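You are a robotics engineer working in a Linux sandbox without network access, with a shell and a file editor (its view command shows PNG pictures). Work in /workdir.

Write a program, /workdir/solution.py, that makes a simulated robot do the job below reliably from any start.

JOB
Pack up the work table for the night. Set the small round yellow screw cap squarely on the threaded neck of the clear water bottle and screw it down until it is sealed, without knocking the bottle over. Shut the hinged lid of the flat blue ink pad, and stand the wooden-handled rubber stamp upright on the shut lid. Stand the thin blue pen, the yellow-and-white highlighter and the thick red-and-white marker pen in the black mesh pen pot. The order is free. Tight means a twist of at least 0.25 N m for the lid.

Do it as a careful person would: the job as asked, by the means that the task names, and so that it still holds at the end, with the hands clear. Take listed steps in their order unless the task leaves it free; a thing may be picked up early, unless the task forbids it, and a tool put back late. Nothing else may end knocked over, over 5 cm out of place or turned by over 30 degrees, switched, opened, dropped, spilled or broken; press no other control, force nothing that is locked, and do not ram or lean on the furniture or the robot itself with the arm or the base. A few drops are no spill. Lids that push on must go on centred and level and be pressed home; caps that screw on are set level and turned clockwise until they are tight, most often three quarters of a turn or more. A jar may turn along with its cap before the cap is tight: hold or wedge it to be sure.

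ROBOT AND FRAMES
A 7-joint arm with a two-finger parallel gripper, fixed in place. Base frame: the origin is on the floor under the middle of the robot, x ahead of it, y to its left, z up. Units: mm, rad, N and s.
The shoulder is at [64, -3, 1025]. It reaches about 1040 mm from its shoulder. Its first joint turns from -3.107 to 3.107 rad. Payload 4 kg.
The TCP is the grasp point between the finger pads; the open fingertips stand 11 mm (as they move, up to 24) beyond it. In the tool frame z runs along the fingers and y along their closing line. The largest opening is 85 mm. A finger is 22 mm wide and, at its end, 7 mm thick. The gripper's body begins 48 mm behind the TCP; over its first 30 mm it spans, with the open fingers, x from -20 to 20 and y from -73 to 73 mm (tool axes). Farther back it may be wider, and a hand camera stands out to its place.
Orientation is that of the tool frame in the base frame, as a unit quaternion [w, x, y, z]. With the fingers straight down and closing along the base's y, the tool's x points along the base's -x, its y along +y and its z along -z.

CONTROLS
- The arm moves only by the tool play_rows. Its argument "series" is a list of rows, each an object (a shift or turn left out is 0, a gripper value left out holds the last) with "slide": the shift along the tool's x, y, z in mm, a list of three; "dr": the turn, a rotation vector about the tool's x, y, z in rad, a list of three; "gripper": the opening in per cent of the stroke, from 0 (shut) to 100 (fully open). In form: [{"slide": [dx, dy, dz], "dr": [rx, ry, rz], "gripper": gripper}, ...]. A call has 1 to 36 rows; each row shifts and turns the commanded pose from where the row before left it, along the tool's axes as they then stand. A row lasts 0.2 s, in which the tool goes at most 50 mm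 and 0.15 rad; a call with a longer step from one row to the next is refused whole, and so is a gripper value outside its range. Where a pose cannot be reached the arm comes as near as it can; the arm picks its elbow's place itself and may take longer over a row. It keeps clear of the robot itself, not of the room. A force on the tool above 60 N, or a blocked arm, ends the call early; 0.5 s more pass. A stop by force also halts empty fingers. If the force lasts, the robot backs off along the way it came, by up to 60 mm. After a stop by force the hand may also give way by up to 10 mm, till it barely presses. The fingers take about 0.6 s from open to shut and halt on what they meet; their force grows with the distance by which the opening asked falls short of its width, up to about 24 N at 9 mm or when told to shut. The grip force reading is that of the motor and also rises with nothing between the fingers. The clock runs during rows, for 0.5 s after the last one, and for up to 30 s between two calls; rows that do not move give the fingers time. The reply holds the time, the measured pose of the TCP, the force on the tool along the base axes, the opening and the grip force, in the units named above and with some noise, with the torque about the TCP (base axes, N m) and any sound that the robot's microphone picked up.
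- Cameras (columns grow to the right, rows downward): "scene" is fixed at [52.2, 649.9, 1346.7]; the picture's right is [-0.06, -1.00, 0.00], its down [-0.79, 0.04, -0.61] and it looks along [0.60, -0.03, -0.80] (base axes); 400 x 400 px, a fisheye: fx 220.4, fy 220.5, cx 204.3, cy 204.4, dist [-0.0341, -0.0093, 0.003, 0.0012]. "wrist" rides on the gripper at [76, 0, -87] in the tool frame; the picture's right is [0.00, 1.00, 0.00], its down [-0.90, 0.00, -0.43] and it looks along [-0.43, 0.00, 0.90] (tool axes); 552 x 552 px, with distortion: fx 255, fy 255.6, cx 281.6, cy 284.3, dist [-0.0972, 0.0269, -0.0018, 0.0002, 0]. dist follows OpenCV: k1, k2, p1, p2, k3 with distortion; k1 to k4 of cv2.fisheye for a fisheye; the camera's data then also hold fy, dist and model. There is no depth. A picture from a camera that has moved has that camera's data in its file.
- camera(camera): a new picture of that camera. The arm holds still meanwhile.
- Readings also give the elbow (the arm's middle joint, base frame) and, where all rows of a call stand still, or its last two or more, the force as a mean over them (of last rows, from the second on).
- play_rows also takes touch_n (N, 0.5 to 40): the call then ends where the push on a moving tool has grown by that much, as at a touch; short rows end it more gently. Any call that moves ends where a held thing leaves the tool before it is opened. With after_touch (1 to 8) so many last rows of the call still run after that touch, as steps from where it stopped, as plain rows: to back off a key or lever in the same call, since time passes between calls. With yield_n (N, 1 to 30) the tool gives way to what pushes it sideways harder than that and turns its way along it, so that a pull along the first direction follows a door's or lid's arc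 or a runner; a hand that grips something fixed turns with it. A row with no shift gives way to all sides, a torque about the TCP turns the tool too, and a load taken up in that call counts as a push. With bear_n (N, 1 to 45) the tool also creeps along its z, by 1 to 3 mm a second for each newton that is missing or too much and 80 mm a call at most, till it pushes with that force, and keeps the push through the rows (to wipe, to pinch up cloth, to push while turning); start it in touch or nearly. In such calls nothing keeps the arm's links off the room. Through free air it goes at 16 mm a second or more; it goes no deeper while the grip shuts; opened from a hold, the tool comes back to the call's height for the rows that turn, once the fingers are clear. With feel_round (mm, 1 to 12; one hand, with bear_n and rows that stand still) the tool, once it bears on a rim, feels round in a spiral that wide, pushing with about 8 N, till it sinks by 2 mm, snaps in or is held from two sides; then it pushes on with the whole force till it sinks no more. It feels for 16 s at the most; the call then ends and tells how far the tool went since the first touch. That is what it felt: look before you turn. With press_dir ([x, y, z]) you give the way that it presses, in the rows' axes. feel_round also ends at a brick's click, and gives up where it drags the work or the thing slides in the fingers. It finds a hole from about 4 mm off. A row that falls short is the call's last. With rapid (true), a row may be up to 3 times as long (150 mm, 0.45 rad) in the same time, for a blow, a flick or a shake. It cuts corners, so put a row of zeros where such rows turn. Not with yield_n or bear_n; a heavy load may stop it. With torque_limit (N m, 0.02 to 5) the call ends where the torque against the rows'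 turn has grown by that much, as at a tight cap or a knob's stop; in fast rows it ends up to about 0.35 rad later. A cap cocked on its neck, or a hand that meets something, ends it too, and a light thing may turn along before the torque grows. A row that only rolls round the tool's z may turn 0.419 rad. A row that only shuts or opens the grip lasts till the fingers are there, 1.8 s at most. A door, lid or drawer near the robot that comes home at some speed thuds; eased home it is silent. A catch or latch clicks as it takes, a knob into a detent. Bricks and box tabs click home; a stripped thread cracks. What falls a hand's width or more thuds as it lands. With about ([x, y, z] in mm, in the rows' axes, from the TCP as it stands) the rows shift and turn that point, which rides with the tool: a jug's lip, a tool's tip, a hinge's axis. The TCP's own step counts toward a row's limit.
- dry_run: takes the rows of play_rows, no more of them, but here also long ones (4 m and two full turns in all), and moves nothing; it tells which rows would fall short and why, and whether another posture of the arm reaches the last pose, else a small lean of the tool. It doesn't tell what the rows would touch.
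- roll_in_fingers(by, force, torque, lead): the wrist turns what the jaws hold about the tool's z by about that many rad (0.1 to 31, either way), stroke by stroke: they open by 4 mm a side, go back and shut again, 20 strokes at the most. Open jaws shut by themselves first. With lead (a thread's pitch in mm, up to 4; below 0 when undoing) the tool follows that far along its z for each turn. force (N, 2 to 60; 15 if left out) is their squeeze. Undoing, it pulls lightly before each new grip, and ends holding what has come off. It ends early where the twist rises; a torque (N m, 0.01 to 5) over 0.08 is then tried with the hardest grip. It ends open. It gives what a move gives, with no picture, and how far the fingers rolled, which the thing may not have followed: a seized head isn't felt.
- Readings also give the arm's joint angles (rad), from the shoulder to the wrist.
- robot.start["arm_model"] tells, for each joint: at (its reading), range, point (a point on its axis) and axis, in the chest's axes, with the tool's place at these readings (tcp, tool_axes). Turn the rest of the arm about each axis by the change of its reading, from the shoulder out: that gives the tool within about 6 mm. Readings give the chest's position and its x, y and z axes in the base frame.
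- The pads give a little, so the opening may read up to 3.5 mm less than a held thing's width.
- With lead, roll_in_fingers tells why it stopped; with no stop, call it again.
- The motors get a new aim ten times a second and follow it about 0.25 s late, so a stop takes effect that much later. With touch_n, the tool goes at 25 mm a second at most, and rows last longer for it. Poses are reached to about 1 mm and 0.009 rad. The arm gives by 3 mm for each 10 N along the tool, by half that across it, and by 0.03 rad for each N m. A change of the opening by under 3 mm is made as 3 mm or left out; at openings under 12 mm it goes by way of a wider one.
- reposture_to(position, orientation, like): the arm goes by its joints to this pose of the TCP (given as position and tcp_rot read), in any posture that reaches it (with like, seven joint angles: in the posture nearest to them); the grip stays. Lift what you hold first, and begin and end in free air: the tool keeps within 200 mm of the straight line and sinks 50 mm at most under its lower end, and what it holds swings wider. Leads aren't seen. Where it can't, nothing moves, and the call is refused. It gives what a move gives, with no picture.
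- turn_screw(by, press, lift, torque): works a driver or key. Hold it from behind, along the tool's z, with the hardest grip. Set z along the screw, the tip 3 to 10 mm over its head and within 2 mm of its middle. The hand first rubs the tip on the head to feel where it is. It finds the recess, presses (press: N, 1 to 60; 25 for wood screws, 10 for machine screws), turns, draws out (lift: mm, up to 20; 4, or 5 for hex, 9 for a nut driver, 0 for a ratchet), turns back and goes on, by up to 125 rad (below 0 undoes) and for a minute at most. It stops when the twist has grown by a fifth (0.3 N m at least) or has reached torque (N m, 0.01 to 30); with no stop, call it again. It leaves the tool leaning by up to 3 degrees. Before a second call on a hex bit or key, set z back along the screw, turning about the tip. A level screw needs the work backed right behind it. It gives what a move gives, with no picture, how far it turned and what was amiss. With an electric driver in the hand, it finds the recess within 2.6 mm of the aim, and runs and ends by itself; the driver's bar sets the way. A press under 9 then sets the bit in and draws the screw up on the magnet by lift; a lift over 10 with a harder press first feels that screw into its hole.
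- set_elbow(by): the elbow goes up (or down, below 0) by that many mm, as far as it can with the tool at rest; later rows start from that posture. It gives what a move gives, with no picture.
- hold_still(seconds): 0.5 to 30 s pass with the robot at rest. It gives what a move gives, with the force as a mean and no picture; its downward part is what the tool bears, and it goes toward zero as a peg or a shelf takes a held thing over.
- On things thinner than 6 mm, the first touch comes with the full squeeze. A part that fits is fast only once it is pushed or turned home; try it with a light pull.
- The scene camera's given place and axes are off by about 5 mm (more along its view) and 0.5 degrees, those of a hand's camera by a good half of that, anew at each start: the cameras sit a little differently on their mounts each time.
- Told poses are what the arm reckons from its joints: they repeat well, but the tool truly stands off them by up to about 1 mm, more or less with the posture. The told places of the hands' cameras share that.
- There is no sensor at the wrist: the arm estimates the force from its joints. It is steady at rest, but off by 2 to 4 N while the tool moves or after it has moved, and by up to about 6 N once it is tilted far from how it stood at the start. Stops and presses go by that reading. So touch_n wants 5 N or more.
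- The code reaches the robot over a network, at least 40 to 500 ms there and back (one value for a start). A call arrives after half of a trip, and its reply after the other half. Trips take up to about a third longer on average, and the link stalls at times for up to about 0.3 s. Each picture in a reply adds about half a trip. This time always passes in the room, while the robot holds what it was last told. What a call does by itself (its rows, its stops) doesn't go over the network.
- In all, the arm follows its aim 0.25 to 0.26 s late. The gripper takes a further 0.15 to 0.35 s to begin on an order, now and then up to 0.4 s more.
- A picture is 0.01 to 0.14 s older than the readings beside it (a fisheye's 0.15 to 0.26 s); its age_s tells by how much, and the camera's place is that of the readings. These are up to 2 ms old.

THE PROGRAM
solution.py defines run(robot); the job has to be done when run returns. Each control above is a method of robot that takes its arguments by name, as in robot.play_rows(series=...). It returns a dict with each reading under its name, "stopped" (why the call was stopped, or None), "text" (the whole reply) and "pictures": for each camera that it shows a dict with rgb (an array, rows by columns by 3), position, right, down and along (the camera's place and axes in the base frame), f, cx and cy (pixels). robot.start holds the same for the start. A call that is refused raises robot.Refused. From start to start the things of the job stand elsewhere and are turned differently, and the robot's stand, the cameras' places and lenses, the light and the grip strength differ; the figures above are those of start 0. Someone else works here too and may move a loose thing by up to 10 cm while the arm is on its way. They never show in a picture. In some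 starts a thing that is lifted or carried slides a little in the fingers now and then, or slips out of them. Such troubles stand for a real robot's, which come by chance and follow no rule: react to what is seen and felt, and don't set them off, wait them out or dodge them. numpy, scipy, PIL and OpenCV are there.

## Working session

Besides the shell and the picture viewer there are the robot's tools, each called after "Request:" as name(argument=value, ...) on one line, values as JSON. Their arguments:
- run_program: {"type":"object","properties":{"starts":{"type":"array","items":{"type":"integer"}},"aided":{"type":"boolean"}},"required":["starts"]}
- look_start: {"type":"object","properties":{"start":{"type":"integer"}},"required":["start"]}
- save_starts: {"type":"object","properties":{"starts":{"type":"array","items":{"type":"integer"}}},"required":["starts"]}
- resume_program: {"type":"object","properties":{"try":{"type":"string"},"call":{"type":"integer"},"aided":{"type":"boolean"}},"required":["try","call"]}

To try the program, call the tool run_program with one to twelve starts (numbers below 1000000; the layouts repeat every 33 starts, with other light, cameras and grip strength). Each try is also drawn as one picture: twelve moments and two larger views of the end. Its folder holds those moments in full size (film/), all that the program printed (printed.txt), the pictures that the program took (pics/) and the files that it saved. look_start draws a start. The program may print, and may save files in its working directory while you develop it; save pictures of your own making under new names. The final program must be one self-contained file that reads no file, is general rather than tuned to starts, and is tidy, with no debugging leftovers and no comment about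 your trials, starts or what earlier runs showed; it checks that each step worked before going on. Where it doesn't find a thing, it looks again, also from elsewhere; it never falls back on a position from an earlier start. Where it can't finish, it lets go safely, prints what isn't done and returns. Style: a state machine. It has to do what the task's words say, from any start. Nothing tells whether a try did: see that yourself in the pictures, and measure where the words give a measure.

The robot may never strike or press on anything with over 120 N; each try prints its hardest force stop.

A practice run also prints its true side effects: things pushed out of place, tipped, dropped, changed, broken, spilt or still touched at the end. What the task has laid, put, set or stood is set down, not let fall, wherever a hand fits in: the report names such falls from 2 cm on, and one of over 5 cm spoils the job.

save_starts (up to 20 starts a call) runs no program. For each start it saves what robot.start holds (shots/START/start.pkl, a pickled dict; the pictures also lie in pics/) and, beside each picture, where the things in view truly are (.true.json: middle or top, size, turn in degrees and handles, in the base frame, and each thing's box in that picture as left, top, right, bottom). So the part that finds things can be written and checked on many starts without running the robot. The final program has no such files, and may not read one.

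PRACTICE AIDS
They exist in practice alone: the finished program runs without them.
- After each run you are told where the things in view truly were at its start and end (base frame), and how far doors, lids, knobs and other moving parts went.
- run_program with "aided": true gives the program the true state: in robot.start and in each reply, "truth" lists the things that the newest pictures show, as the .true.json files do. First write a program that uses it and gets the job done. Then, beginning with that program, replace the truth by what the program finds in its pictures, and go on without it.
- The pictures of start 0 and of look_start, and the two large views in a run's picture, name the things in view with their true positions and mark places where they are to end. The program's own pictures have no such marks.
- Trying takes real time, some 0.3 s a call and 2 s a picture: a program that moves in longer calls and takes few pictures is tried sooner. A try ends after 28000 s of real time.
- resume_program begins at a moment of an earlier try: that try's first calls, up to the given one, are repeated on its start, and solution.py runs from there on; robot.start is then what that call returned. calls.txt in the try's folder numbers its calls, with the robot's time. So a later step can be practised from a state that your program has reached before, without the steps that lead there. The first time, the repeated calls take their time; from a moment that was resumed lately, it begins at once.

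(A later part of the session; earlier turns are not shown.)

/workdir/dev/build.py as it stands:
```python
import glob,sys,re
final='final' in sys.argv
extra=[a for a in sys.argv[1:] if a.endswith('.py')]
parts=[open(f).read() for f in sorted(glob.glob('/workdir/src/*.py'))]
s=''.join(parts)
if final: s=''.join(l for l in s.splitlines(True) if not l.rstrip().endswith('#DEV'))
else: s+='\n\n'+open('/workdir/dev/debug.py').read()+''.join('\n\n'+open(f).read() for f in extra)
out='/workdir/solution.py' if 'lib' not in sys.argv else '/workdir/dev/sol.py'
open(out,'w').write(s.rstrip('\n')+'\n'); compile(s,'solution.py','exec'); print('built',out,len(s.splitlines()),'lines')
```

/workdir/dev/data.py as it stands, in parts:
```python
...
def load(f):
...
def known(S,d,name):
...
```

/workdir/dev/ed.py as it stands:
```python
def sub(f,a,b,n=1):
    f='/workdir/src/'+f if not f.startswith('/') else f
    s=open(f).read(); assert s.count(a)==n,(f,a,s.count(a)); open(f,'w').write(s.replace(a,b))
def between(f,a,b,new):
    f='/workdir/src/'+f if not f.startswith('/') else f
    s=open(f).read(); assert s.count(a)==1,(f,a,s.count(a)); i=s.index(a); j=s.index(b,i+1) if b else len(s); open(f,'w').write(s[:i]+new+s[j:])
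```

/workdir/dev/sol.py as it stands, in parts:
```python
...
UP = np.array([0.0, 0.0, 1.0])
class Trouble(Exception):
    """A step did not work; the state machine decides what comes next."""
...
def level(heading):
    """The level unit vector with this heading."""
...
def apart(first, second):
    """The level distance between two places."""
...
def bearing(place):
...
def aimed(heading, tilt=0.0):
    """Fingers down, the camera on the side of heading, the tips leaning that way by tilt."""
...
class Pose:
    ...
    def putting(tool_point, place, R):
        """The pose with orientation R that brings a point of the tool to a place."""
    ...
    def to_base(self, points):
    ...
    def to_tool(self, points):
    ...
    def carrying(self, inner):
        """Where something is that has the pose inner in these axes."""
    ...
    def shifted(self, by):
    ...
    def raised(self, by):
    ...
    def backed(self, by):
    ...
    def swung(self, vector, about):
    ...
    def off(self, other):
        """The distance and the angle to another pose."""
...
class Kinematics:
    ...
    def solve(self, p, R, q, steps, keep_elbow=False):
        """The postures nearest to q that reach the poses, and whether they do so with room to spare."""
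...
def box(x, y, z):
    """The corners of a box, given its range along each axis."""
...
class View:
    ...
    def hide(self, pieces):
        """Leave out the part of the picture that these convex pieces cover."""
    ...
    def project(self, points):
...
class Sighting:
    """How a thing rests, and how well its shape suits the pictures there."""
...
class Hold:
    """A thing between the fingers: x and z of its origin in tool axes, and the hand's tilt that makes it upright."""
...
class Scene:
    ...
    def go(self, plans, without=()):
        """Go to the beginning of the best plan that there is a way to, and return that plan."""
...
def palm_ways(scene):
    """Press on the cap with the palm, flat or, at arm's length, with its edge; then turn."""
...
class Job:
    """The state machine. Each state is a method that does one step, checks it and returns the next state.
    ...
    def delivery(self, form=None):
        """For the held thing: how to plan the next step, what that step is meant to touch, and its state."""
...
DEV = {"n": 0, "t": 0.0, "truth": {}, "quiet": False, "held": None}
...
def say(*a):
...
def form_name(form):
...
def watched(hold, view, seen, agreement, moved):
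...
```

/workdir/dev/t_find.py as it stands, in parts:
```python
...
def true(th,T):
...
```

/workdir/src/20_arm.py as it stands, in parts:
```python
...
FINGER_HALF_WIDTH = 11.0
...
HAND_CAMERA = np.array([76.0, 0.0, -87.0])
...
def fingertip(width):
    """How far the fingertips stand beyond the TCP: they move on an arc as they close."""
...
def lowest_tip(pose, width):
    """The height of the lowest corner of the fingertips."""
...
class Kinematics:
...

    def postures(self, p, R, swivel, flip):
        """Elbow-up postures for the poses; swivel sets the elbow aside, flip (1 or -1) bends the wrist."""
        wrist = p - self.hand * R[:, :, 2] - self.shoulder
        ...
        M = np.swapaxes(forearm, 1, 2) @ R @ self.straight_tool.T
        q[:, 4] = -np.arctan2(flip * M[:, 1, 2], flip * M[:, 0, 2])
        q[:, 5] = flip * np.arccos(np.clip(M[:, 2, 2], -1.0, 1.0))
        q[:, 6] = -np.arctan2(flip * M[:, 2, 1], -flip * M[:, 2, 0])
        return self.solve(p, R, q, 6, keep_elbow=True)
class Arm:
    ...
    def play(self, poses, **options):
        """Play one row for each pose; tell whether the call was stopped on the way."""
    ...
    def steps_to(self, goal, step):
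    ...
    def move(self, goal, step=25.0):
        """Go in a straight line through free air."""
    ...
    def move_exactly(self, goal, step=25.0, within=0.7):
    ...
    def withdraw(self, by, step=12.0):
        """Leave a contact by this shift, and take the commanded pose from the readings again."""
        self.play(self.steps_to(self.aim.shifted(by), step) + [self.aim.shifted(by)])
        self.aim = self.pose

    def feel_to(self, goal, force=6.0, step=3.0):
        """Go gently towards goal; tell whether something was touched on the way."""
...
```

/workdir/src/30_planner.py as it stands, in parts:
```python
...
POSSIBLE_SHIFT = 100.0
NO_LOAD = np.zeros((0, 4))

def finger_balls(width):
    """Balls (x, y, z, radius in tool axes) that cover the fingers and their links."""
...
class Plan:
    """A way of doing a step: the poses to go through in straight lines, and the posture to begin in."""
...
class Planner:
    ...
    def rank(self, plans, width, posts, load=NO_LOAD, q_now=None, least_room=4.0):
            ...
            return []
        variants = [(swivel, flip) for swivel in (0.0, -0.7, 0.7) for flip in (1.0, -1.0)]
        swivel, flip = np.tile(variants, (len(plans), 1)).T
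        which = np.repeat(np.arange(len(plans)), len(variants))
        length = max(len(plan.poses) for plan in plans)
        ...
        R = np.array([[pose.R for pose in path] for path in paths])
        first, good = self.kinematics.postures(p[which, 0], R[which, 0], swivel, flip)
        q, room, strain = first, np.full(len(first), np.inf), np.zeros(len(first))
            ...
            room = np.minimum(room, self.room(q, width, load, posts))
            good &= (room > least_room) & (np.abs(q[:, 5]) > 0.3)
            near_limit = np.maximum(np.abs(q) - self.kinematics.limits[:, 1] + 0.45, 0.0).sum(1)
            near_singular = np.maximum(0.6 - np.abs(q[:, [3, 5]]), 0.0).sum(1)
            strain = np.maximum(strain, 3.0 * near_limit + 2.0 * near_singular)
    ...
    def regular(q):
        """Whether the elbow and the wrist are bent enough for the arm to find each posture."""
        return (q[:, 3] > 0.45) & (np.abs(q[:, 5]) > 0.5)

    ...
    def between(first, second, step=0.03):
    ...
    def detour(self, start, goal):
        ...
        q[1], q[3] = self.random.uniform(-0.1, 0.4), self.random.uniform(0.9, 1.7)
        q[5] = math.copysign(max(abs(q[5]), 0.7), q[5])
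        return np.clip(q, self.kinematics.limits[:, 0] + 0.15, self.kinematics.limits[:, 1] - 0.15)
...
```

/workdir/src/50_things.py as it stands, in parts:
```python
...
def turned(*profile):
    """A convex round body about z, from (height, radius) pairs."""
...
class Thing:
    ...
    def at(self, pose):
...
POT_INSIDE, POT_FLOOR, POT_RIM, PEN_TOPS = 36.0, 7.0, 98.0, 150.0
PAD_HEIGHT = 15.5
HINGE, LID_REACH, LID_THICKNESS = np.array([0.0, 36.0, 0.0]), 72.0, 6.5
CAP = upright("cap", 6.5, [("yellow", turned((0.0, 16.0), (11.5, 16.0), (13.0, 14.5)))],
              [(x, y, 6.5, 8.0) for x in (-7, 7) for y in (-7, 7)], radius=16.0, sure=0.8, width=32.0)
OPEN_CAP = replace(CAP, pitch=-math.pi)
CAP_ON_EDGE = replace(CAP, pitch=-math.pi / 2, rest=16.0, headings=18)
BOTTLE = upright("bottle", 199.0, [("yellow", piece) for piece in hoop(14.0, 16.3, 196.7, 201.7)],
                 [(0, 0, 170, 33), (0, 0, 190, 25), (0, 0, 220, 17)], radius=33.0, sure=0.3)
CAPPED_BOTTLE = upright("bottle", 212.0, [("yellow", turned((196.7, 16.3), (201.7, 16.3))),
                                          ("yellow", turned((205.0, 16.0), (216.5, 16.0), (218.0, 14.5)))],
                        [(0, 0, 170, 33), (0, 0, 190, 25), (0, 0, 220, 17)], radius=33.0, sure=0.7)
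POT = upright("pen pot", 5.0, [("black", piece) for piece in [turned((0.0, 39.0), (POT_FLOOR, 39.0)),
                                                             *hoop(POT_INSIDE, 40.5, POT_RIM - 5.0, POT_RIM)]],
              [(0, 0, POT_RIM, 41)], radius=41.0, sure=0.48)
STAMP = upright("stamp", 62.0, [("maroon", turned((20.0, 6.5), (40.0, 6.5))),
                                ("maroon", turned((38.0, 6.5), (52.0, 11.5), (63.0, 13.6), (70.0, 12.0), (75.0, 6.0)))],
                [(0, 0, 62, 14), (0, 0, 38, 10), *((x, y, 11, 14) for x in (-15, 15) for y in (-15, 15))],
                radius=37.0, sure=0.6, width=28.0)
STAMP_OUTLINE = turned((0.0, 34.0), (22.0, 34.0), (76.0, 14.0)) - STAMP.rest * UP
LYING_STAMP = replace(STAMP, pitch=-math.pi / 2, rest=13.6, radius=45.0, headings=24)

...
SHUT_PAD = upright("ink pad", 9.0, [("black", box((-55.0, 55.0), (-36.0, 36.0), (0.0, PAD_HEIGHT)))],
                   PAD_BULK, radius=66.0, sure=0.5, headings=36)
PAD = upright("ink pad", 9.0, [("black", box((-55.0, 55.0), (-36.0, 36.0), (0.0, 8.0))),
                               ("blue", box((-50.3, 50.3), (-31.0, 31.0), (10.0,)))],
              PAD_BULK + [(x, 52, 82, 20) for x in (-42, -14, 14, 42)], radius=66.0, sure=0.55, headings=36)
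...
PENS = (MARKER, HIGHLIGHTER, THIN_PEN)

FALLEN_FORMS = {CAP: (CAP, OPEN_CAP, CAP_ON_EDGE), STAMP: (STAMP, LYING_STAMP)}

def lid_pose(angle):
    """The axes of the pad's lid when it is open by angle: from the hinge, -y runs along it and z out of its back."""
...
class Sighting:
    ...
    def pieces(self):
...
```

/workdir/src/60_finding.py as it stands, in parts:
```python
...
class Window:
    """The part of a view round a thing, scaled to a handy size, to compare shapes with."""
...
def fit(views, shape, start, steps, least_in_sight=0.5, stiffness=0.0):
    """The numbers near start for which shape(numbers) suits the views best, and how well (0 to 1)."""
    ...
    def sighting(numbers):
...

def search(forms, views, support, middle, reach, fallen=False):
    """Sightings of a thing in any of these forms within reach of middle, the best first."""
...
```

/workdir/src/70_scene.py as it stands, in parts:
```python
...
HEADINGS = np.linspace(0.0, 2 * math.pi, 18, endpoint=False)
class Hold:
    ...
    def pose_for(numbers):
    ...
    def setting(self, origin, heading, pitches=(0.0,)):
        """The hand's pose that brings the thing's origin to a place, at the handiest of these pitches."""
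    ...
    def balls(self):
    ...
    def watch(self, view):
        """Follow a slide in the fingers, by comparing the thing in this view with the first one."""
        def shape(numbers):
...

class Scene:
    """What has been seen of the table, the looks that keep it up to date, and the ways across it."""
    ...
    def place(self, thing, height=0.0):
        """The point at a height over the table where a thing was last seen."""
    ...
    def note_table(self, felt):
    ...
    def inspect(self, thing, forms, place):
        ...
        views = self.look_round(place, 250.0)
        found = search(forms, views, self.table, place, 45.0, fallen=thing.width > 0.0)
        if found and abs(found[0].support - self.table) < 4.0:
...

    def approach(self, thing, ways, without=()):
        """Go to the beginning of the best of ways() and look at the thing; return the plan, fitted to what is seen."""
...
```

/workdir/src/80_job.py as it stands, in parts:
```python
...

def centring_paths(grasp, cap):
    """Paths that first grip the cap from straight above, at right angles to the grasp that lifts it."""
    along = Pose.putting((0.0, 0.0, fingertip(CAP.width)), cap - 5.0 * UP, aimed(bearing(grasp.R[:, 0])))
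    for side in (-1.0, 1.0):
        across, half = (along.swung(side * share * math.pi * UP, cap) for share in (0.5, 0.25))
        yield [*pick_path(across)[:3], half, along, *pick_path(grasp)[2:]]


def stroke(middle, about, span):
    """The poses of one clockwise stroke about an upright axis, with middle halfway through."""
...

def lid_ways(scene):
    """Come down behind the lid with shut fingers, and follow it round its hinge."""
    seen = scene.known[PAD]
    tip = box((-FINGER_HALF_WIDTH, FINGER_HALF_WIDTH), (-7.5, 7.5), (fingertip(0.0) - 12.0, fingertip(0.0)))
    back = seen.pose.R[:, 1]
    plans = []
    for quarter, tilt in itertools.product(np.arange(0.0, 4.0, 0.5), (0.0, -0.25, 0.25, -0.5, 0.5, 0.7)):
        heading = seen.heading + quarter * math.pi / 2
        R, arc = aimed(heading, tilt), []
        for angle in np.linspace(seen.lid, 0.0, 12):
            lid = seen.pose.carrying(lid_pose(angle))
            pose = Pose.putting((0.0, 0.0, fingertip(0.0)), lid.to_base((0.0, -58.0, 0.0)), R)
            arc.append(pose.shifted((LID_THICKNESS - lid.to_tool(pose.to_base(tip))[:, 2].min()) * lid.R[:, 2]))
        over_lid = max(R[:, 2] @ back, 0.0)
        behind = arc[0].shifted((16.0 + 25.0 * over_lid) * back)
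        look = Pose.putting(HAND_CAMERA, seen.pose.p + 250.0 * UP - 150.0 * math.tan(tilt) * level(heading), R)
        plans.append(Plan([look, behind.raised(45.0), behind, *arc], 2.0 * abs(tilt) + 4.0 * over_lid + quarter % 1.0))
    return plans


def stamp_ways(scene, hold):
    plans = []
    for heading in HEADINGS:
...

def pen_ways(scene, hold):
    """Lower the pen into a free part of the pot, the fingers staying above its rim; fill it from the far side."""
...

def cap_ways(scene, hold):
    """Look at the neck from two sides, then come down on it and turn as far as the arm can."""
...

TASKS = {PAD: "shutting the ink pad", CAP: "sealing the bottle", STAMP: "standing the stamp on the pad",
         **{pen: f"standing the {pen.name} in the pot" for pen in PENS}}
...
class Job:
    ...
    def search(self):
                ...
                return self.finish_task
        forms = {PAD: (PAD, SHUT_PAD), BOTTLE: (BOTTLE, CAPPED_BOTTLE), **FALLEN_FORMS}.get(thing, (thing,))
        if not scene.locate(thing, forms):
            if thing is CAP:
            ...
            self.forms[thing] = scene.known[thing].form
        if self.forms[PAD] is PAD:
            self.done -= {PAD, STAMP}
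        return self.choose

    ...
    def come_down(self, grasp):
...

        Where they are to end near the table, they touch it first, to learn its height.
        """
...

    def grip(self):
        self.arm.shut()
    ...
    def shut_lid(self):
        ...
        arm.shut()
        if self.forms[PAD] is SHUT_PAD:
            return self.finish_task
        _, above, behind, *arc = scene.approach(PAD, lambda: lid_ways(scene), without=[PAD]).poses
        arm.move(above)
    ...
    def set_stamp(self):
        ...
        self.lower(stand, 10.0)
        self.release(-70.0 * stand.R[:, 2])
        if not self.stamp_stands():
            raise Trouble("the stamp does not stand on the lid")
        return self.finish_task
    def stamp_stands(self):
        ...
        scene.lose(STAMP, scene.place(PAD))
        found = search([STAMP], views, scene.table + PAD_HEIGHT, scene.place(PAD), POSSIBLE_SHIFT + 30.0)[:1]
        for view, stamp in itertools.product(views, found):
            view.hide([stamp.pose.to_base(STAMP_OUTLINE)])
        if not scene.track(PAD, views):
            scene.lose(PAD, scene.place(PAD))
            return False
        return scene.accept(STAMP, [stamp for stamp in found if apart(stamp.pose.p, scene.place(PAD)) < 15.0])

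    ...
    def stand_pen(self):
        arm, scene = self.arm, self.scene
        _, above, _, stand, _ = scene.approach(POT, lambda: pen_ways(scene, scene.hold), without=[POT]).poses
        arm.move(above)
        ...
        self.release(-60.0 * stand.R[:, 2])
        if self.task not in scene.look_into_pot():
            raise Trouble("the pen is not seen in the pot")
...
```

View /tmp/m.png

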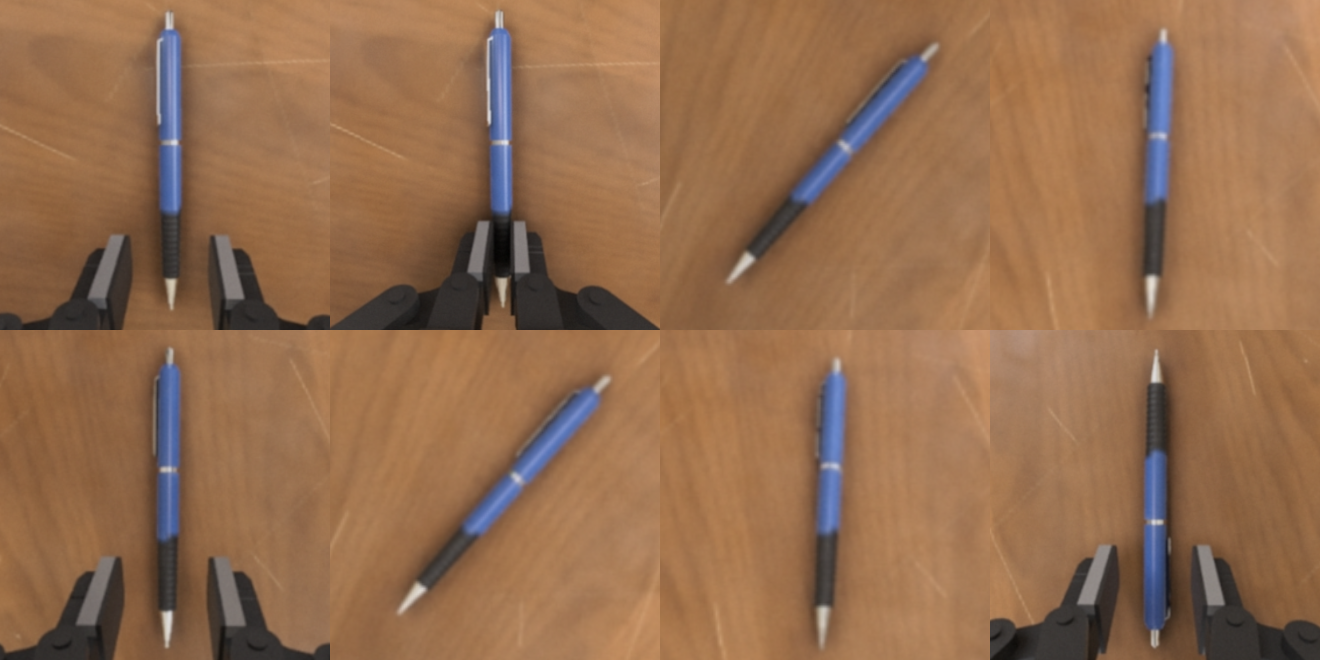

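```bash
cd /workdir && cat > /tmp/p.py <<'EOF'
import sys; sys.path.insert(0,'dev')
from ed import *
# one wrist side only
sub('20_arm.py','''    def postures(self, p, R, swivel, flip):
        """Elbow-up postures for the poses; swivel sets the elbow aside, flip (1 or -1) bends the wrist."""''','''    def postures(self, p, R, swivel):
        """Postures for the poses with the elbow up and the wrist bent forward; swivel sets the elbow aside."""''')
sub('20_arm.py','''        q[:, 4] = -np.arctan2(flip * M[:, 1, 2], flip * M[:, 0, 2])
        q[:, 5] = flip * np.arccos(np.clip(M[:, 2, 2], -1.0, 1.0))
        q[:, 6] = -np.arctan2(flip * M[:, 2, 1], -flip * M[:, 2, 0])''','''        q[:, 4] = -np.arctan2(M[:, 1, 2], M[:, 0, 2])
        q[:, 5] = np.arccos(np.clip(M[:, 2, 2], -1.0, 1.0))
        q[:, 6] = -np.arctan2(M[:, 2, 1], -M[:, 2, 0])''')
sub('30_planner.py','''        variants = [(swivel, flip) for swivel in (0.0, -0.7, 0.7) for flip in (1.0, -1.0)]
        swivel, flip = np.tile(variants, (len(plans), 1)).T
        which = np.repeat(np.arange(len(plans)), len(variants))''','''        swivel = np.tile(SWIVELS, len(plans))
        which = np.repeat(np.arange(len(plans)), len(SWIVELS))''')
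sub('30_planner.py','R[which, 0], swivel, flip)','R[which, 0], swivel)')
sub('30_planner.py','NO_LOAD = np.zeros((0, 4))','SWIVELS = (0.0, -0.7, 0.7)\nNO_LOAD = np.zeros((0, 4))')
sub('30_planner.py','(np.abs(q[:, 5]) > 0.3)','(q[:, 5] > 0.3)')
sub('30_planner.py','np.maximum(0.6 - np.abs(q[:, [3, 5]]), 0.0)','np.maximum(0.6 - q[:, [3, 5]], 0.0)')
sub('30_planner.py','(np.abs(q[:, 5]) > 0.5)','(q[:, 5] > 0.5)')
sub('30_planner.py','q[5] = math.copysign(max(abs(q[5]), 0.7), q[5])','q[5] = max(q[5], 0.7)')
# withdraw
between('20_arm.py','        self.play(self.steps_to(self.aim.shifted(by), step) +','    def feel_to','''        goal = self.aim.shifted(by)
        for _ in range(3):
            if not self.play(self.steps_to(goal, step) + [goal]):
                break
        self.aim = self.pose

''')
# pad
sub('50_things.py','PAD_BULK, radius=66.0, sure=0.5, headings=36)\nPAD','PAD_BULK, radius=66.0, sure=0.6, headings=36)\nSTAMPED_PAD = replace(SHUT_PAD, sure=0.38)\nPAD')
sub('50_things.py','STAMP_OUTLINE = turned((0.0, 34.0), (22.0, 34.0), (76.0, 14.0)) - STAMP.rest * UP\n','')
sub('80_job.py','''        found = search([STAMP], views, scene.table + PAD_HEIGHT, scene.place(PAD), POSSIBLE_SHIFT + 30.0)[:1]
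        for view, stamp in itertools.product(views, found):
            view.hide([stamp.pose.to_base(STAMP_OUTLINE)])
''','')
sub('80_job.py','''        return scene.accept(STAMP, [stamp for stamp in found if apart(stamp.pose.p, scene.place(PAD)) < 15.0])''',
'''        return scene.accept(STAMP, search([STAMP], views, scene.table + PAD_HEIGHT, scene.place(PAD), 15.0))''')
sub('80_job.py','''        self.release(-70.0 * stand.R[:, 2])
''','''        self.release(-70.0 * stand.R[:, 2])
        self.change_form(PAD, STAMPED_PAD)
''')
sub('80_job.py','''        forms = {PAD: (PAD, SHUT_PAD), BOTTLE: (BOTTLE, CAPPED_BOTTLE), **FALLEN_FORMS}.get(thing, (thing,))
        if not scene.locate(thing, forms):''','''        forms = [self.forms[PAD]] if thing is PAD and PAD in self.done else FORMS.get(thing, [thing])
        if not scene.locate(thing, forms):''')
sub('80_job.py','''        if self.forms[PAD] is PAD:
            self.done -= {PAD, STAMP}
''','')
sub('50_things.py','FALLEN_FORMS = {CAP: (CAP, OPEN_CAP, CAP_ON_EDGE), STAMP: (STAMP, LYING_STAMP)}','''FORMS = {CAP: [CAP, OPEN_CAP, CAP_ON_EDGE], STAMP: [STAMP, LYING_STAMP], PAD: [PAD, SHUT_PAD],
         BOTTLE: [BOTTLE, CAPPED_BOTTLE]}''')
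between('80_job.py','def lid_ways(scene):','def stamp_ways(','''def lid_ways(scene):
    """Come down behind the lid with shut fingers, and follow it round its hinge; press a fallen lid in its middle."""
    seen = scene.known[PAD]
    opened, lever = (seen.lid, 58.0) if seen.form is PAD and seen.lid > 0.3 else (0.0, LID_REACH / 2)
    tip = box((-FINGER_HALF_WIDTH, FINGER_HALF_WIDTH), (-7.5, 7.5), (fingertip(0.0) - 12.0, fingertip(0.0)))
    back = seen.pose.carrying(lid_pose(min(opened, math.pi / 2))).R[:, 2]
    plans = []
    for quarter, tilt in itertools.product(np.arange(0.0, 4.0, 0.5), (0.0, -0.25, 0.25, -0.5, 0.5, 0.7)):
        heading = seen.heading + quarter * math.pi / 2
        R, arc = aimed(heading, tilt), []
        for angle in np.linspace(opened, 0.0, 2 + int(5.0 * opened)):
            lid = seen.pose.carrying(lid_pose(angle))
            pose = Pose.putting((0.0, 0.0, fingertip(0.0)), lid.to_base((0.0, -lever, 0.0)), R)
            arc.append(pose.shifted((LID_THICKNESS - lid.to_tool(pose.to_base(tip))[:, 2].min()) * lid.R[:, 2]))
        over_lid = max(R[:, 2] @ back, 0.0)
        behind = arc[0].shifted((16.0 + 25.0 * over_lid) * back)
        look = Pose.putting(HAND_CAMERA, seen.pose.p + 250.0 * UP - 150.0 * math.tan(tilt) * level(heading), R)
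        plans.append(Plan([look, behind.raised(45.0), behind, *arc], 2.0 * abs(tilt) + 4.0 * over_lid + quarter % 1.0))
    return plans


''')
sub('80_job.py','''        if self.forms[PAD] is SHUT_PAD:
            return self.finish_task
''','')
# fallen things
between('70_scene.py','        found = search(forms, views, self.table, place, 45.0, fallen','    def approach(','''        found = search(forms, views, self.table, place, 45.0)[:1]
        if thing.width:
            propped = [one for one in search(forms, views, self.table, place, 45.0, fallen=True)
                       if one.support > self.table - 3.0 and abs(one.pitch) < 0.6][:1]
            say("inspect", [(form_name(one.form), round(one.agreement, 2), int(backing(one, views)), round(one.support - self.table, 1), round(one.pitch, 2)) for one in found + propped])  #DEV
            if propped and (not found or backing(propped[0], views) > 1.2 * backing(found[0], views)):
                found = propped
        return self.accept(thing, found)

''')
sub('60_finding.py','''def search(forms''','''def backing(sighting, views):
    """How many pixels in all the views speak for a sighting, less those against it."""
    return max(sum(Window(view, sighting.pieces()).support(sighting.pieces()) for view in views), 0.0)


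def search(forms''')
between('80_job.py','        Where they are to end near the table, they touch it','    def grip(self)','''        Where they are to end close over what the thing lies on, they touch that first, to learn its height.
        """
        arm, scene = self.arm, self.scene
        support = scene.known[self.task].support
        low = lowest_tip(grasp, self.task.width) < support + 4.0
        goal = grasp.raised(support - lowest_tip(grasp, arm.opening)) if low else grasp
        arm.move_exactly(grasp.raised(28.0))
        scene.confirm(self.task)
        touched = (arm.feel_to(goal.raised(7.0), force=7.0, step=5.0)
                   or arm.feel_to(goal.raised(-16.0 if low else 0.0), step=1.5))
        rise = arm.pose.p[2] - goal.p[2]
        say("came down", touched, rise, arm.force)  #DEV
        if rise > 5.0:
            scene.lose(self.task, goal.p)
            raise Trouble("a finger came down on something")
        if touched and low and abs(support - scene.table) < 0.1:
            scene.note_table(support + rise)
        elif touched and not low:
            rise += 3.0
        arm.move_exactly(grasp.raised(rise))
        return rise

''')
# pens
between('80_job.py','def pen_ways(scene, hold):','def cap_ways(','''def pen_standing(scene, hold, heading):
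    """The hand's pose with the pen on the middle of the pot's floor, and how far the fingers are then too low."""
    middle = hold.setting(scene.place(POT, POT_FLOOR + hold.form.radius), heading, (0.0, math.pi))
    return middle, max(scene.table + POT_RIM + 4.0 - lowest_tip(middle, hold.form.width), 0.0)


def pen_ways(scene, hold):
    """Lower the pen into a free part of the pot, the fingers staying above its rim; fill it from the far side."""
    fingers, plans = finger_balls(hold.form.width + 12.0), []
    spots = np.array([share * (POT_INSIDE - hold.form.width / 2 - 9.0) * level(angle)
                      for share in (0.5, 1.0) for angle in HEADINGS])

    def crowding(balls, scale):
        gaps = np.linalg.norm((spots[:, None] + balls[:, :3])[..., None, :2] - scene.in_pot, axis=3) - balls[:, 3:]
        return np.exp(-gaps.min(axis=(1, 2), initial=40.0) / scale)

    for heading in HEADINGS:
        middle, short = pen_standing(scene, hold, heading)
        if short > 12.0:
            return []
        hand = np.column_stack([middle.to_base(fingers[:, :3]) - scene.place(POT), fingers[:, 3]])
        costs = (6.0 * crowding(np.array([(0.0, 0.0, 0.0, hold.form.width / 2)]), 4.0)
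                 + crowding(hand[hand[:, 2] - hand[:, 3] < PEN_TOPS], 8.0) - 0.02 * spots @ middle.R[:, 2])
        spot = spots[np.argmin(costs)]
        stand = middle.shifted(spot + short * UP)
        above = stand.raised(150.0)
        for side in (-1.0, 1.0):
            look = above.swung(0.55 * above.R[:, 1], above.p).shifted(75.0 * side * above.R[:, 1])
            plans.append(Plan([look, above, stand.raised(75.0), stand, stand.backed(60.0)],
                              min(costs.min(), 8.0), (heading, spot)))
    return plans


''')
between('80_job.py','''        _, above, _, stand, _ = scene.approach(POT''','''        if self.task not in scene.look_into_pot''','''        plan = scene.approach(POT, lambda: pen_ways(scene, scene.hold), without=[POT])
        heading, spot = plan.detail
        arm.move(plan.poses[1])
        scene.photograph()
        middle, short = pen_standing(scene, scene.hold, heading)
        stand = middle.shifted(spot + short * UP)
        if short > 15.0 or stand.off(plan.poses[3])[1] > 0.25:
            raise Trouble("the pen has slid in the fingers")
        say("spot", spot, stand.R[:, 2], len(scene.in_pot))  #DEV
        arm.move(stand.raised(150.0))
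        scene.in_pot = np.vstack([scene.in_pot, spot[:2]])
        self.lower(stand, 15.0)
        scene.confirm(POT)
        self.release(-60.0 * stand.R[:, 2])
''')
between('70_scene.py','''        """Follow a slide in the fingers''','''class Scene:''','''        """Leave the held thing out of a view. Follow a pen's slide, by comparing it with the first view of it."""
        def shape(numbers):
            return self.form.at(view.tool.carrying(self.pose_for(numbers)))

        start = self.numbers if self.first_seen is None else self.first_seen + self.numbers - self.as_taken
        seen, agreement = fit([view], shape, start, (2.0, 2.0, 0.06), least_in_sight=0.2, stiffness=3.0)
        if self.first_seen is None:
            self.first_seen = seen
        if self.form in PENS and agreement > 0.55:
            self.numbers = self.as_taken + seen - self.first_seen
        watched(self, view, seen, agreement, np.linalg.norm(np.subtract(*[view.project(np.vstack([piece for _, piece in shape(numbers)])) for numbers in (seen, start)]), axis=1).mean())  #DEV
        view.hide([piece for _, piece in shape(seen)])


''')
EOF
python3 /tmp/p.py && python3 dev/build.py lib && cat dev/t_palm.py | head -40; ls dev; cat shots/0/pics/000_scene.true.json | head -c 600
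```

```text
built /workdir/dev/sol.py 1901 lines
import sys; sys.path.insert(0,'dev')
from show import *
import time, itertools
d=views('runs/021_start12')[-1]
j=scene_from(S,d,12); sc=j.scene; sc.arm.width=85.
top=sc.place(S.BOTTLE,S.SEALED_TOP)
for tilt in (0,0.1,0.2,0.3,0.45,0.6,0.75):
  out=[]
  for span in (0.01,0.5,0.9,1.8):
    for looks in (0,1):
        plans=[]
        for h in S.HEADINGS:
            point=S.PALM-(20*(tilt>0),0,0)
            poses=S.stroke(S.Pose.putting(point,top,S.aimed(h,tilt)),top,span)
            plans.append(S.Plan([*(S.looks_at_neck(top,poses[0].R) if looks else []),poses[0].raised(15),*poses],0,h))
        r=sc.rank(plans,[S.BOTTLE])
        out.append((span,looks,len({p.detail for p in r}), round(r[0].room) if r else None))
  print(tilt,out)
base.py
build.py
data.py
debug.py
e1.py
e10.py
e11.py
e2.py
e3.py
e4.py
e5.py
e6.py
e7.py
e8.py
e9.py
ed.py
kin.py
lg.sh
mont.py
show.py
sol.py
t_cal.py
t_cal2.py
t_cal3.py
t_col.py
t_find.py
t_geo.py
t_neck.py
t_palm.py
t_pin.py
t_pin2.py
t_ringz.py
t_stiff.py
t_stiff2.py
t_tall.py
x.py
{"time_s": 0.0, "things": [{"name": "water bottle", "centre": [493.0, 371.0, 886.0], "size": [64.0, 64.0, 213.0], "yaw": -116.0, "tilt": 0, "foot_top_z": [780.0, 993.0], "box": [269, 146, 302, 206]}, {"name": "ink pad lid", "centre": [422.0, 533.0, 822.0], "handles": [[413.0, 540.0, 855.0]], "moves": "turns", "axis": [-0.57, -0.82, 0.0], "pivot": [436.0, 524.0, 789.0], "now": 110.0, "shut_open": [0.0, 180.0], "box": [220, 199, 256, 223]}, {"name": "rubber stamp", "centre": [625.0, 166.0, 817.0], "size": [66.0, 30.0, 75.0], "yaw": 84.0, "tilt": 0, "foot_top_z": [780.0, 855.0], "box": [307, 157,
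```

```bash
cd /workdir && cat > dev/t_all.py <<'EOF'
import sys; sys.path.insert(0,'dev')
import pickle, json, time, math, glob, numpy as np
import sol as S
from dataclasses import replace
S.DEV["quiet"]=True
def layout(n):
    T={}
    for f in glob.glob('shots/%d/pics/*.true.json'%n):
        T.update({t['name']:t for t in json.load(open(f))['things']})
    return T
def job_for(n):
    class R: pass
    r=R(); r.start=pickle.load(open('shots/%d/start.pkl'%n,'rb')); r.Refused=Exception
    j=S.Job(r); sc=j.scene; sc.planner.table=780.; T=layout(n)
    def put(form,name,off=0.,h=0.,**k):
        if name not in T: print(n,'no truth for',name); return
        c=np.array(T[name]['centre'],float); s=S.Sighting(form,c[0],c[1],780.,h,**k)
        c=c-off*s.pose.R[:,2]; sc.known[form]=replace(s,x=c[0],y=c[1])
    put(S.BOTTLE,'water bottle'); put(S.POT,'pen pot'); put(S.STAMP,'rubber stamp'); put(S.CAP,'lid')
    if S.CAP not in sc.known and 'marker pen' in T:
        m=T['marker pen']['centre']; sc.known[S.CAP]=S.Sighting(S.CAP,m[0]+69,m[1]+351,780.)
    put(S.PAD,'ink pad',h=math.radians(T['ink pad']['yaw']),lid=1.92)
    put(S.MARKER,'marker pen',-7.5,-math.pi/2); put(S.HIGHLIGHTER,'highlighter',-6.8,-math.pi/2)
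    put(S.THIN_PEN,'pen',0,math.radians(T['pen']['yaw']+180) if 'pen' in T else 0)
    sc.planner.fence=max([820.]+[k.x+145 for k in sc.known.values()])
    sc.free_places=[s.pose.p for t,s in sc.known.items() if t.width]
    def take(q,pose): sc.arm.q=q; sc.arm.pose=sc.arm.aim=pose; j.hops+=1; return True
    sc.arm.take_posture=take; j.hops=0
    return j
def step(j,name,ways,without,out):
    sc=j.scene; t=time.process_time(); j.hops=0
    try: plan=sc.go(ways(),without)
    except S.Trouble: out.append('%s FAIL'%name); return None
    q=sc.arm.q[None]
    for p in plan.poses: q,_=sc.planner.kinematics.solve(p.p[None],p.R[None],q,6)
    sc.arm.q=q[0]; sc.arm.pose=sc.arm.aim=plan.poses[-1]
    out.append('%s %.0f/%.0f/%d%s'%(name,plan.cost,min(plan.room,99),j.hops,'(%.0fs)'%(time.process_time()-t) if time.process_time()-t>6 else ''))
    return plan
if __name__=='__main__':
  for n in map(int,sys.argv[1:]):
    j=job_for(n); sc=j.scene; out=[]
    sc.arm.width=0.; step(j,'lid',lambda:S.lid_ways(sc),[S.PAD],out); j.change_form(S.PAD,S.SHUT_PAD)
    for thing,nm in ((S.CAP,'cap'),(S.STAMP,'st'),(S.MARKER,'mk'),(S.HIGHLIGHTER,'hl'),(S.THIN_PEN,'pen')):
        if thing not in sc.known: continue
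        j.task=thing; sc.arm.width=thing.width+21
        plan=step(j,nm,j.pick_ways,[thing],out)
        if not plan: continue
        if plan.detail==j.put_down: out.append('REGRASP')
        sc.hold=S.Hold(sc.known.pop(thing),plan.poses[-3]); sc.arm.width=thing.width
        ways,touched,_=j.delivery()
        p2=step(j,'>',lambda:ways(sc,sc.hold),touched,out)
        if p2 and thing in S.PENS:
            g=np.array([(x,y) for x in range(-8,9,4) for y in range(-8,9,4) if x*x+y*y<81]); sc.in_pot=np.vstack([sc.in_pot,p2.detail[1][:2]+g])
        if thing is S.STAMP: sc.known[thing]=S.Sighting(S.STAMP,*sc.place(S.PAD)[:2],795.5)
        sc.hold=None
        if thing is S.CAP:
            sc.arm.width=85.; step(j,'palm',lambda:S.palm_ways(sc),[S.BOTTLE],out)
    print(n,' '.join(out),flush=True)
EOF
(OMP_NUM_THREADS=1 python3 dev/t_all.py $(seq 0 2 32) > /tmp/a.txt 2>&1 & OMP_NUM_THREADS=1 python3 dev/t_all.py $(seq 1 2 32) > /tmp/b.txt 2>&1; wait); sort -n /tmp/a.txt /tmp/b.txt
```

```text
                                       ~^^^^^^^^^^^
    j=job_for(n); sc=j.scene; out=[]
    put(S.PAD,'ink pad',h=math.radians(T['ink pad']['yaw']),lid=1.92)
  File "/workdir/dev/t_all.py", line 22, in job_for
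  File "/workdir/dev/t_all.py", line 41, in <module>
0 lid 1/46/1 cap 2/25/3 > 1/92/2 palm 2/92/1 st 1/48/3 > 0/39/3 mk 2/41/3 > 1/28/1 hl 2/41/4 > 1/39/2 pen 4/41/1 > 3/48/3
KeyError: 'ink pad'
Traceback (most recent call last):
1 lid 1/60/2 cap 1/46/1 > 0/99/2 palm 1/99/1 st 2/49/2 > 0/99/1 mk 2/41/3 > 0/37/1 hl 2/31/2 > 1/47/2 pen 8/6/3 > 3/27/2
2 no truth for lid
3 lid 0/44/1 cap 2/23/1 > 0/65/2 palm 1/65/1 st 1/47/3 > 0/74/1 mk 1/24/3 > 1/28/3 hl 3/41/3 > 2/34/3 pen 3/41/4 > 2/28/3
5 lid 0/60/1 cap 2/34/1 > 1/64/2 palm 1/64/1 st 1/88/2 > 0/99/1 mk 1/41/2 > 1/26/3 hl 2/45/4 > 1/27/3 pen 3/41/3 > 2/44/3
5 no truth for lid
7 lid 2/21/1 cap 2/23/2 > 1/62/2 palm 1/62/1 st 1/56/2 > 1/27/1 mk 2/41/3 > 1/28/3 hl 2/19/4 > 1/39/3 pen 3/41/4 > 2/22/3
7 no truth for lid
9 lid 1/60/2 cap 2/17/1 > 0/99/2 palm 1/99/1 st 3/24/2 > 0/99/1 mk 1/41/3 > 0/48/4 hl 2/41/3 > 1/48/4 pen 3/41/3 > 2/48/3
9 no truth for lid
11 lid 1/60/2 cap 25/7/2 REGRASP > 1/99/2 palm 1/99/1 st 0/50/2 > 0/99/2 mk 2/34/2 > 0/37/1 hl 2/41/2 > 1/43/2 pen 3/41/2 > 1/48/2
13 lid 0/43/1 cap 2/16/2 > 1/99/2 palm 1/99/1 st 0/79/2 > 0/99/1 mk 5/6/3 > 0/61/2 hl 2/29/2 > 1/48/4 pen 4/45/2 > 3/27/3
13 no truth for lid
15 lid 0/60/1 cap 1/46/1 > 1/99/2 palm 1/99/1 st 2/27/2 > 0/97/1 mk 2/37/2 > 1/27/2 hl 2/41/2 > 2/35/3 pen 3/27/3 > 1/48/3
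15 no truth for lid
17 lid 1/60/2 cap 1/33/2 > 1/73/2 palm 2/73/1 st 1/87/3 > 0/99/1 mk 1/41/2 > 0/37/3 hl 3/41/2 > 2/34/2 pen 4/41/3 > 2/25/3
17 no truth for lid
19 lid 0/60/1 cap 25/8/2 REGRASP > 1/69/2 palm 1/61/1 st 0/67/3 > 0/72/1 mk 1/30/3 > 0/43/3 hl 2/41/2 > 1/48/2 pen 4/41/2 > 3/48/2
21 lid 0/54/1 cap 4/7/1 > 1/99/2 palm 1/99/1 st 2/24/2 > 0/86/1 mk 1/41/3 > 0/48/3 hl 3/21/2 > 2/29/2 pen 3/41/2 > 2/24/3
21 no truth for lid
23 lid 1/60/1 cap 22/13/2 REGRASP > 2/31/2 palm 2/34/1 st 1/75/2 > 1/93/1 mk 1/41/2 > 1/48/2 hl 2/41/4 > 1/48/4 pen 2/41/2 > 2/48/2
23 no truth for lid
25 lid 1/60/2 cap 1/46/2 > 1/94/2 palm 1/90/1 st 2/23/2 > 0/99/2 mk 1/41/2 > 1/48/3 hl 2/41/4 > 1/48/3 pen 4/41/2 > 4/35/2
27 lid 0/55/1 cap 3/12/3 > 1/99/2 palm 1/99/1 st 0/89/3 > 0/80/3 mk 1/41/2 > 0/37/1 hl 2/21/4 > 1/43/2 pen 7/10/2 > 3/27/4
29 lid 1/60/2 cap 26/5/4 REGRASP > 1/76/3 palm 2/76/1 st 2/27/3 > 0/99/2 mk 1/41/3 > 0/33/2 hl 2/41/2 > 1/48/2 pen 4/24/3 > 2/27/3
29 no truth for lid
31 lid 0/60/2 cap 8/13/2 > 3/29/2 palm 8/22/2 st 0/55/3 > 0/99/1 mk 1/41/1 > 0/37/1 hl 1/41/4 > 1/43/3 pen 4/27/3 > 2/31/2
31 no truth for lid
```

```bash
cd /workdir && cat > /tmp/p.py <<'EOF'
import sys; sys.path.insert(0,'dev')
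from ed import *
sub('80_job.py','TASKS = {PAD: "shutting the ink pad", CAP: "sealing the bottle", STAMP: "standing the stamp on the pad",','TASKS = {PAD: "shutting the ink pad", STAMP: "standing the stamp on the pad", CAP: "sealing the bottle",')
f='/workdir/dev/t_all.py'
sub(f,"    return T\n","""    for run in sorted(glob.glob('runs/*_start*')):
        if int(run.split('start')[1])%33==n:
            for g in sorted(glob.glob(run+'/v00[1-6]_*.pkl')):
                for k,t in pickle.load(open(g,'rb')).get('truth',{}).items(): T.setdefault(k,t)
    if 'ink pad' not in T: print(n,'no pad'); T['ink pad']={'centre':[450,600,786],'yaw':0}
    return T
""")
sub(f,"print(n,'no truth for',name); return","return")
sub(f,"((S.CAP,'cap'),(S.STAMP,'st'),","((S.STAMP,'st'),(S.CAP,'cap'),")
sub(f,"        if plan.detail==j.put_down: out.append('REGRASP')\n","""        if plan.detail==j.put_down:
            out.append('REGRASP[%.0f]'%S.apart(sc.known[thing].pose.p,sc.place(S.BOTTLE)))
            sc.hold=S.Hold(sc.known.pop(thing),plan.poses[-3]); sc.arm.width=thing.width
            p2=step(j,'down',lambda:S.table_ways(sc,sc.hold,sc.hold.form),[],out)
            if not p2: sc.hold=None; continue
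            x,y,_=p2.poses[1].to_base(sc.hold.pose.p); out.append('moved %.0f'%S.apart((x,y),sc.hold.origin))
            sc.known[thing]=S.Sighting(thing,x,y,780.,S.bearing(p2.poses[1].R@-sc.hold.pose.R[:,2])); sc.hold=None; sc.arm.width=thing.width+21
            plan=step(j,nm,j.pick_ways,[thing],out)
            if not plan: continue
            if plan.detail==j.put_down: out.append('AGAIN')
""")
EOF
python3 /tmp/p.py; python3 dev/build.py lib; (OMP_NUM_THREADS=1 python3 dev/t_all.py $(seq 2 4 32) 11 19 $(seq 4 8 32) > /tmp/a.txt 2>&1 & OMP_NUM_THREADS=1 python3 dev/t_all.py $(seq 8 8 32) 23 29 21 27 31 > /tmp/b.txt 2>&1; wait); sort -n /tmp/a.txt /tmp/b.txt
```

```text
built /workdir/dev/sol.py 1901 lines
2 lid 1/60/1 st 1/76/1 > 0/99/1 cap 1/46/1 > 1/85/2 palm 1/85/1 mk 1/41/3 > 1/28/3 hl 3/41/3 > 1/47/3 pen 3/28/2 > 2/53/2
4 lid 0/60/1 st 2/38/3 > 0/97/2 cap 1/42/1 > 1/62/2 palm 1/63/1 mk 2/41/3 > 0/37/3 hl 2/41/2 > 2/43/2 pen 6/26/3 > 4/24/3
6 lid 0/60/1 st 2/32/2 > 0/64/1 cap 3/13/2 > 0/99/2 palm 1/99/1 mk 1/41/3 > 0/37/1 hl 1/41/4 > 1/43/3 pen 3/41/3 > 2/48/2
8 lid 0/60/1 st 2/23/2 > 0/99/2 cap 2/28/1 > 1/81/2 palm 1/82/1 mk 1/41/3 > 1/48/2 hl 2/41/4 > 1/48/4 pen 4/36/3 > 3/37/3
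10 lid 1/60/2 st 0/54/3 > 0/99/1 cap 1/34/1 > 1/62/2 palm 2/62/1 mk 1/41/2 > 0/36/3 hl 2/37/4 > 1/43/3 pen 6/41/4 > 4/27/3
11 lid 1/60/2 st 0/51/2 > 0/99/2 cap 25/7/2 REGRASP[92] down 2/44/1 moved 149 cap 2/24/1 > 1/99/2 palm 1/99/1 mk 2/34/3 > 0/37/1 hl 2/41/2 > 1/43/2 pen 3/41/2 > 1/48/2
12 lid 1/60/2 st 1/39/2 > 0/99/1 cap 6/42/1 > 2/29/3 palm 8/18/2 mk 1/31/2 > 0/48/1 hl 2/26/4 > 1/48/3 pen 3/41/3 > 1/48/2
14 lid 0/60/1 st 0/57/1 > 0/97/1 cap 1/46/1 > 1/99/2 palm 1/99/1 mk 2/41/2 > 0/38/1 hl 2/41/2 > 1/46/2 pen 4/41/2 > 2/44/1
16 lid 1/46/1 st 2/16/2 > 0/99/1 cap 24/10/3 REGRASP[93] down 4/10/1 moved 0 cap 24/10/1 AGAIN > 1/50/3 palm 2/64/1 mk 2/41/3 > 0/48/1 hl 3/22/2 > 1/48/2 pen 4/41/2 > 3/48/2
18 lid 0/60/1 st 2/31/2 > 0/96/2 cap 2/36/2 > 1/75/2 palm 2/76/1 mk 1/41/2 > 0/36/3 hl 2/30/4 > 1/39/3 pen 4/41/4 > 3/42/3
19 lid 0/60/1 st 0/69/2 > 0/72/1 cap 25/8/2 REGRASP[90] down 3/45/1 moved 126 cap 1/46/1 > 1/60/2 palm 1/63/1 mk 2/30/3 > 0/43/3 hl 2/41/2 > 1/48/2 pen 4/41/2 > 3/48/2
20 lid 1/60/2 st 0/56/1 > 0/99/2 cap 1/34/1 > 0/99/2 palm 1/99/1 mk 2/41/2 > 0/38/1 hl 2/36/2 > 1/46/2 pen 4/15/2 > 2/37/2
21 lid 0/54/1 st 2/24/1 > 0/48/2 cap 3/7/1 > 1/99/2 palm 1/99/1 mk 1/41/3 > 0/48/3 hl 3/21/2 > 2/29/2 pen 3/41/2 > 2/24/3
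22 lid 0/60/1 st 1/53/2 > 0/69/1 cap 2/30/1 > 1/84/2 palm 1/84/1 mk 1/41/3 > 0/37/3 hl 2/41/2 > 2/43/2 pen 4/41/4 > 3/30/3
23 lid 1/60/1 st 1/72/1 > 1/97/1 cap 22/13/1 REGRASP[217] down 2/46/1 moved 90 cap 2/46/1 > 1/31/2 palm 2/34/1 mk 1/41/3 > 1/48/2 hl 2/41/4 > 1/48/4 pen 2/41/2 > 2/48/2
24 lid 0/60/1 st 2/29/2 > 0/99/1 cap 1/46/1 > 0/66/2 palm 1/66/1 mk 2/28/3 > 1/27/3 hl 3/41/2 > 2/34/4 pen 3/41/4 > 2/19/3
26 lid 0/60/1 st 0/40/1 > 0/99/1 cap 1/46/1 > 1/66/2 palm 2/67/1 mk 1/41/2 > 1/29/3 hl 2/44/4 > 2/23/3 pen 7/41/3 > 5/5/3
27 lid 0/55/1 st 0/60/3 > 0/66/3 cap 2/24/3 > 0/99/2 palm 1/99/1 mk 1/41/3 > 0/37/1 hl 2/21/4 > 1/43/2 pen 7/10/2 > 3/27/4
28 lid 0/60/2 st 0/89/2 > 0/99/1 cap 2/26/1 > 0/99/2 palm 1/99/1 mk 2/45/3 > 1/27/3 hl 3/41/2 > 2/34/2 pen 18/5/4 > 2/24/5
29 lid 1/60/2 st 2/24/2 > 0/99/3 cap 25/5/4 REGRASP[88] down 3/27/3 moved 257 cap 23/27/1 AGAIN > 1/76/2 palm 2/76/1 mk 1/41/2 > 0/33/2 hl 2/41/2 > 1/48/2 pen 4/24/3 > 2/27/3
30 lid 2/19/2 st 0/48/1 > 0/93/1 cap 1/46/1 > 1/69/2 palm 1/70/1 mk 1/41/3 > 0/37/3 hl 3/41/2 > 2/38/2 pen 4/41/4 > 4/11/3
31 lid 0/60/2 st 0/55/2 > 0/99/1 cap 7/42/1 > 3/29/2 palm 8/22/2 mk 1/41/2 > 0/37/1 hl 1/41/4 > 1/43/3 pen 4/27/3 > 2/31/2
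32 lid 1/60/2 st 0/67/1 > 0/99/2 cap 1/46/1 > 0/99/2 palm 1/99/1 mk 2/34/3 > 1/27/2 hl 3/41/2 > 1/47/3 pen 5/45/2 > 2/27/1
```

```bash
cd /workdir && cat > /tmp/p.py <<'EOF'
import sys; sys.path.insert(0,'dev')
from ed import *
between('80_job.py','TASKS = {PAD:','GOALS =','''TASKS = {PAD: "shutting the ink pad", STAMP: "standing the stamp on the pad",
         **{pen: f"standing the {pen.name} in the pot" for pen in PENS}, CAP: "sealing the bottle"}
''')
between('80_job.py','def centring_paths(grasp, cap):','def stroke(','''def centring_paths(grasp, cap):
    """Paths that first grip the cap at right angles to the grasp that lifts it, leaning alike or from straight above."""
    above = Pose.putting((0.0, 0.0, fingertip(CAP.width)), cap - 5.0 * UP, aimed(bearing(grasp.R[:, 0])))
    for along, side in itertools.product((grasp, above), (-1.0, 1.0)):
        across, half = (along.swung(side * share * math.pi * UP, cap) for share in (0.5, 0.25))
        yield [*pick_path(across)[:3], half, along, *pick_path(grasp)[2:]]


''')
f='/workdir/dev/t_all.py'
sub(f,"(S.CAP,'cap'),(S.MARKER,'mk'),(S.HIGHLIGHTER,'hl'),(S.THIN_PEN,'pen'))","(S.MARKER,'mk'),(S.HIGHLIGHTER,'hl'),(S.THIN_PEN,'pen'),(S.CAP,'cap'))")
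EOF
python3 /tmp/p.py; python3 dev/build.py lib; (OMP_NUM_THREADS=1 python3 dev/t_all.py $(seq 0 2 32) > /tmp/a.txt 2>&1 & OMP_NUM_THREADS=1 python3 dev/t_all.py $(seq 1 2 32) > /tmp/b.txt 2>&1; wait); sort -n /tmp/a.txt /tmp/b.txt | sed 's/ lid .* pen / pen /' | paste - - 
```

```text
built /workdir/dev/sol.py 1901 lines
0 pen 4/41/1 > 3/48/3 cap 2/25/4 > 1/92/2 palm 2/92/1	1 pen 8/6/3 > 3/27/2 cap 1/46/3 > 0/99/2 palm 1/99/1
2 pen 3/28/2 > 2/53/2 cap 1/46/3 > 1/85/2 palm 1/85/1	3 pen 3/41/4 > 2/28/3 cap 2/23/4 > 0/65/2 palm 1/54/1
4 pen 6/26/3 > 4/24/3 cap 1/42/4 > 1/62/2 palm 1/60/1	5 pen 3/41/3 > 2/44/3 cap 1/39/4 > 1/64/2 palm 1/64/1
6 pen 3/41/3 > 2/48/2 cap 3/13/2 > 0/99/2 palm 1/99/1	7 pen 5/15/4 > 2/22/3 cap 1/35/4 > 1/62/2 palm 1/42/1
8 pen 4/36/3 > 3/37/3 cap 2/31/3 > 1/81/2 palm 1/66/1	9 pen 4/16/4 > 2/48/2 cap 1/37/3 > 1/99/2 palm 1/99/1
10 pen 6/41/4 > 4/27/3 cap 2/34/4 > 1/62/2 palm 2/48/1	11 pen 3/41/2 > 1/48/2 cap 9/11/3 > 2/99/3 palm 2/99/2
12 pen 3/41/3 > 1/48/2 cap 7/41/4 > 3/29/2 palm 8/18/2	13 pen 4/45/2 > 3/27/3 cap 1/46/2 > 0/99/2 palm 1/99/1
14 pen 4/41/2 > 2/44/1 cap 1/46/2 > 0/99/2 palm 1/99/1	15 pen 3/27/3 > 1/48/3 cap 1/46/3 > 0/99/2 palm 1/99/1
16 pen 4/41/2 > 3/48/2 cap 10/11/3 > 1/75/2 palm 2/56/2	17 pen 4/41/3 > 2/25/3 cap 1/46/4 > 1/72/2 palm 2/67/1
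18 pen 4/41/4 > 3/42/3 cap 2/36/4 > 1/75/2 palm 2/63/1	19 pen 4/41/2 > 3/48/2 cap 8/12/4 > 1/71/3 palm 2/22/2
20 pen 4/15/2 > 2/37/2 cap 1/46/2 > 0/99/2 palm 1/99/1	21 pen 3/41/2 > 2/24/3 cap 3/7/4 > 1/99/2 palm 1/99/1
22 pen 4/41/4 > 3/30/3 cap 2/30/3 > 1/84/2 palm 1/84/1	23 pen 3/41/3 > 3/31/2 cap 27/22/3 REGRASP[217] down 1/30/1 moved 113 cap 2/31/1 > 1/32/2 palm 2/32/1
24 pen 3/41/4 > 2/19/3 cap 1/46/4 > 1/66/2 palm 1/51/1	25 pen 4/41/2 > 4/35/2 cap 1/46/4 > 1/94/2 palm 1/54/1
26 pen 7/41/3 > 5/5/3 cap 2/46/4 > 1/66/2 palm 2/50/1	27 pen 7/10/2 > 3/27/4 cap 2/24/3 > 0/99/2 palm 1/99/1
28 pen 19/5/3 > 3/24/5 cap 2/26/3 > 0/99/2 palm 1/99/1	29 pen 4/24/3 > 2/27/3 cap 25/5/3 REGRASP[88] down 3/45/3 moved 350 cap 2/46/1 > 1/76/2 palm 2/76/1
30 pen 4/41/4 > 4/11/3 cap 1/46/4 > 1/69/2 palm 2/59/1	31 pen 4/27/3 > 2/31/2 cap 7/42/2 > 4/29/2 palm 8/22/2
32 pen 5/45/2 > 2/27/1 cap 1/46/2 > 0/99/2 palm 1/99/1	
```

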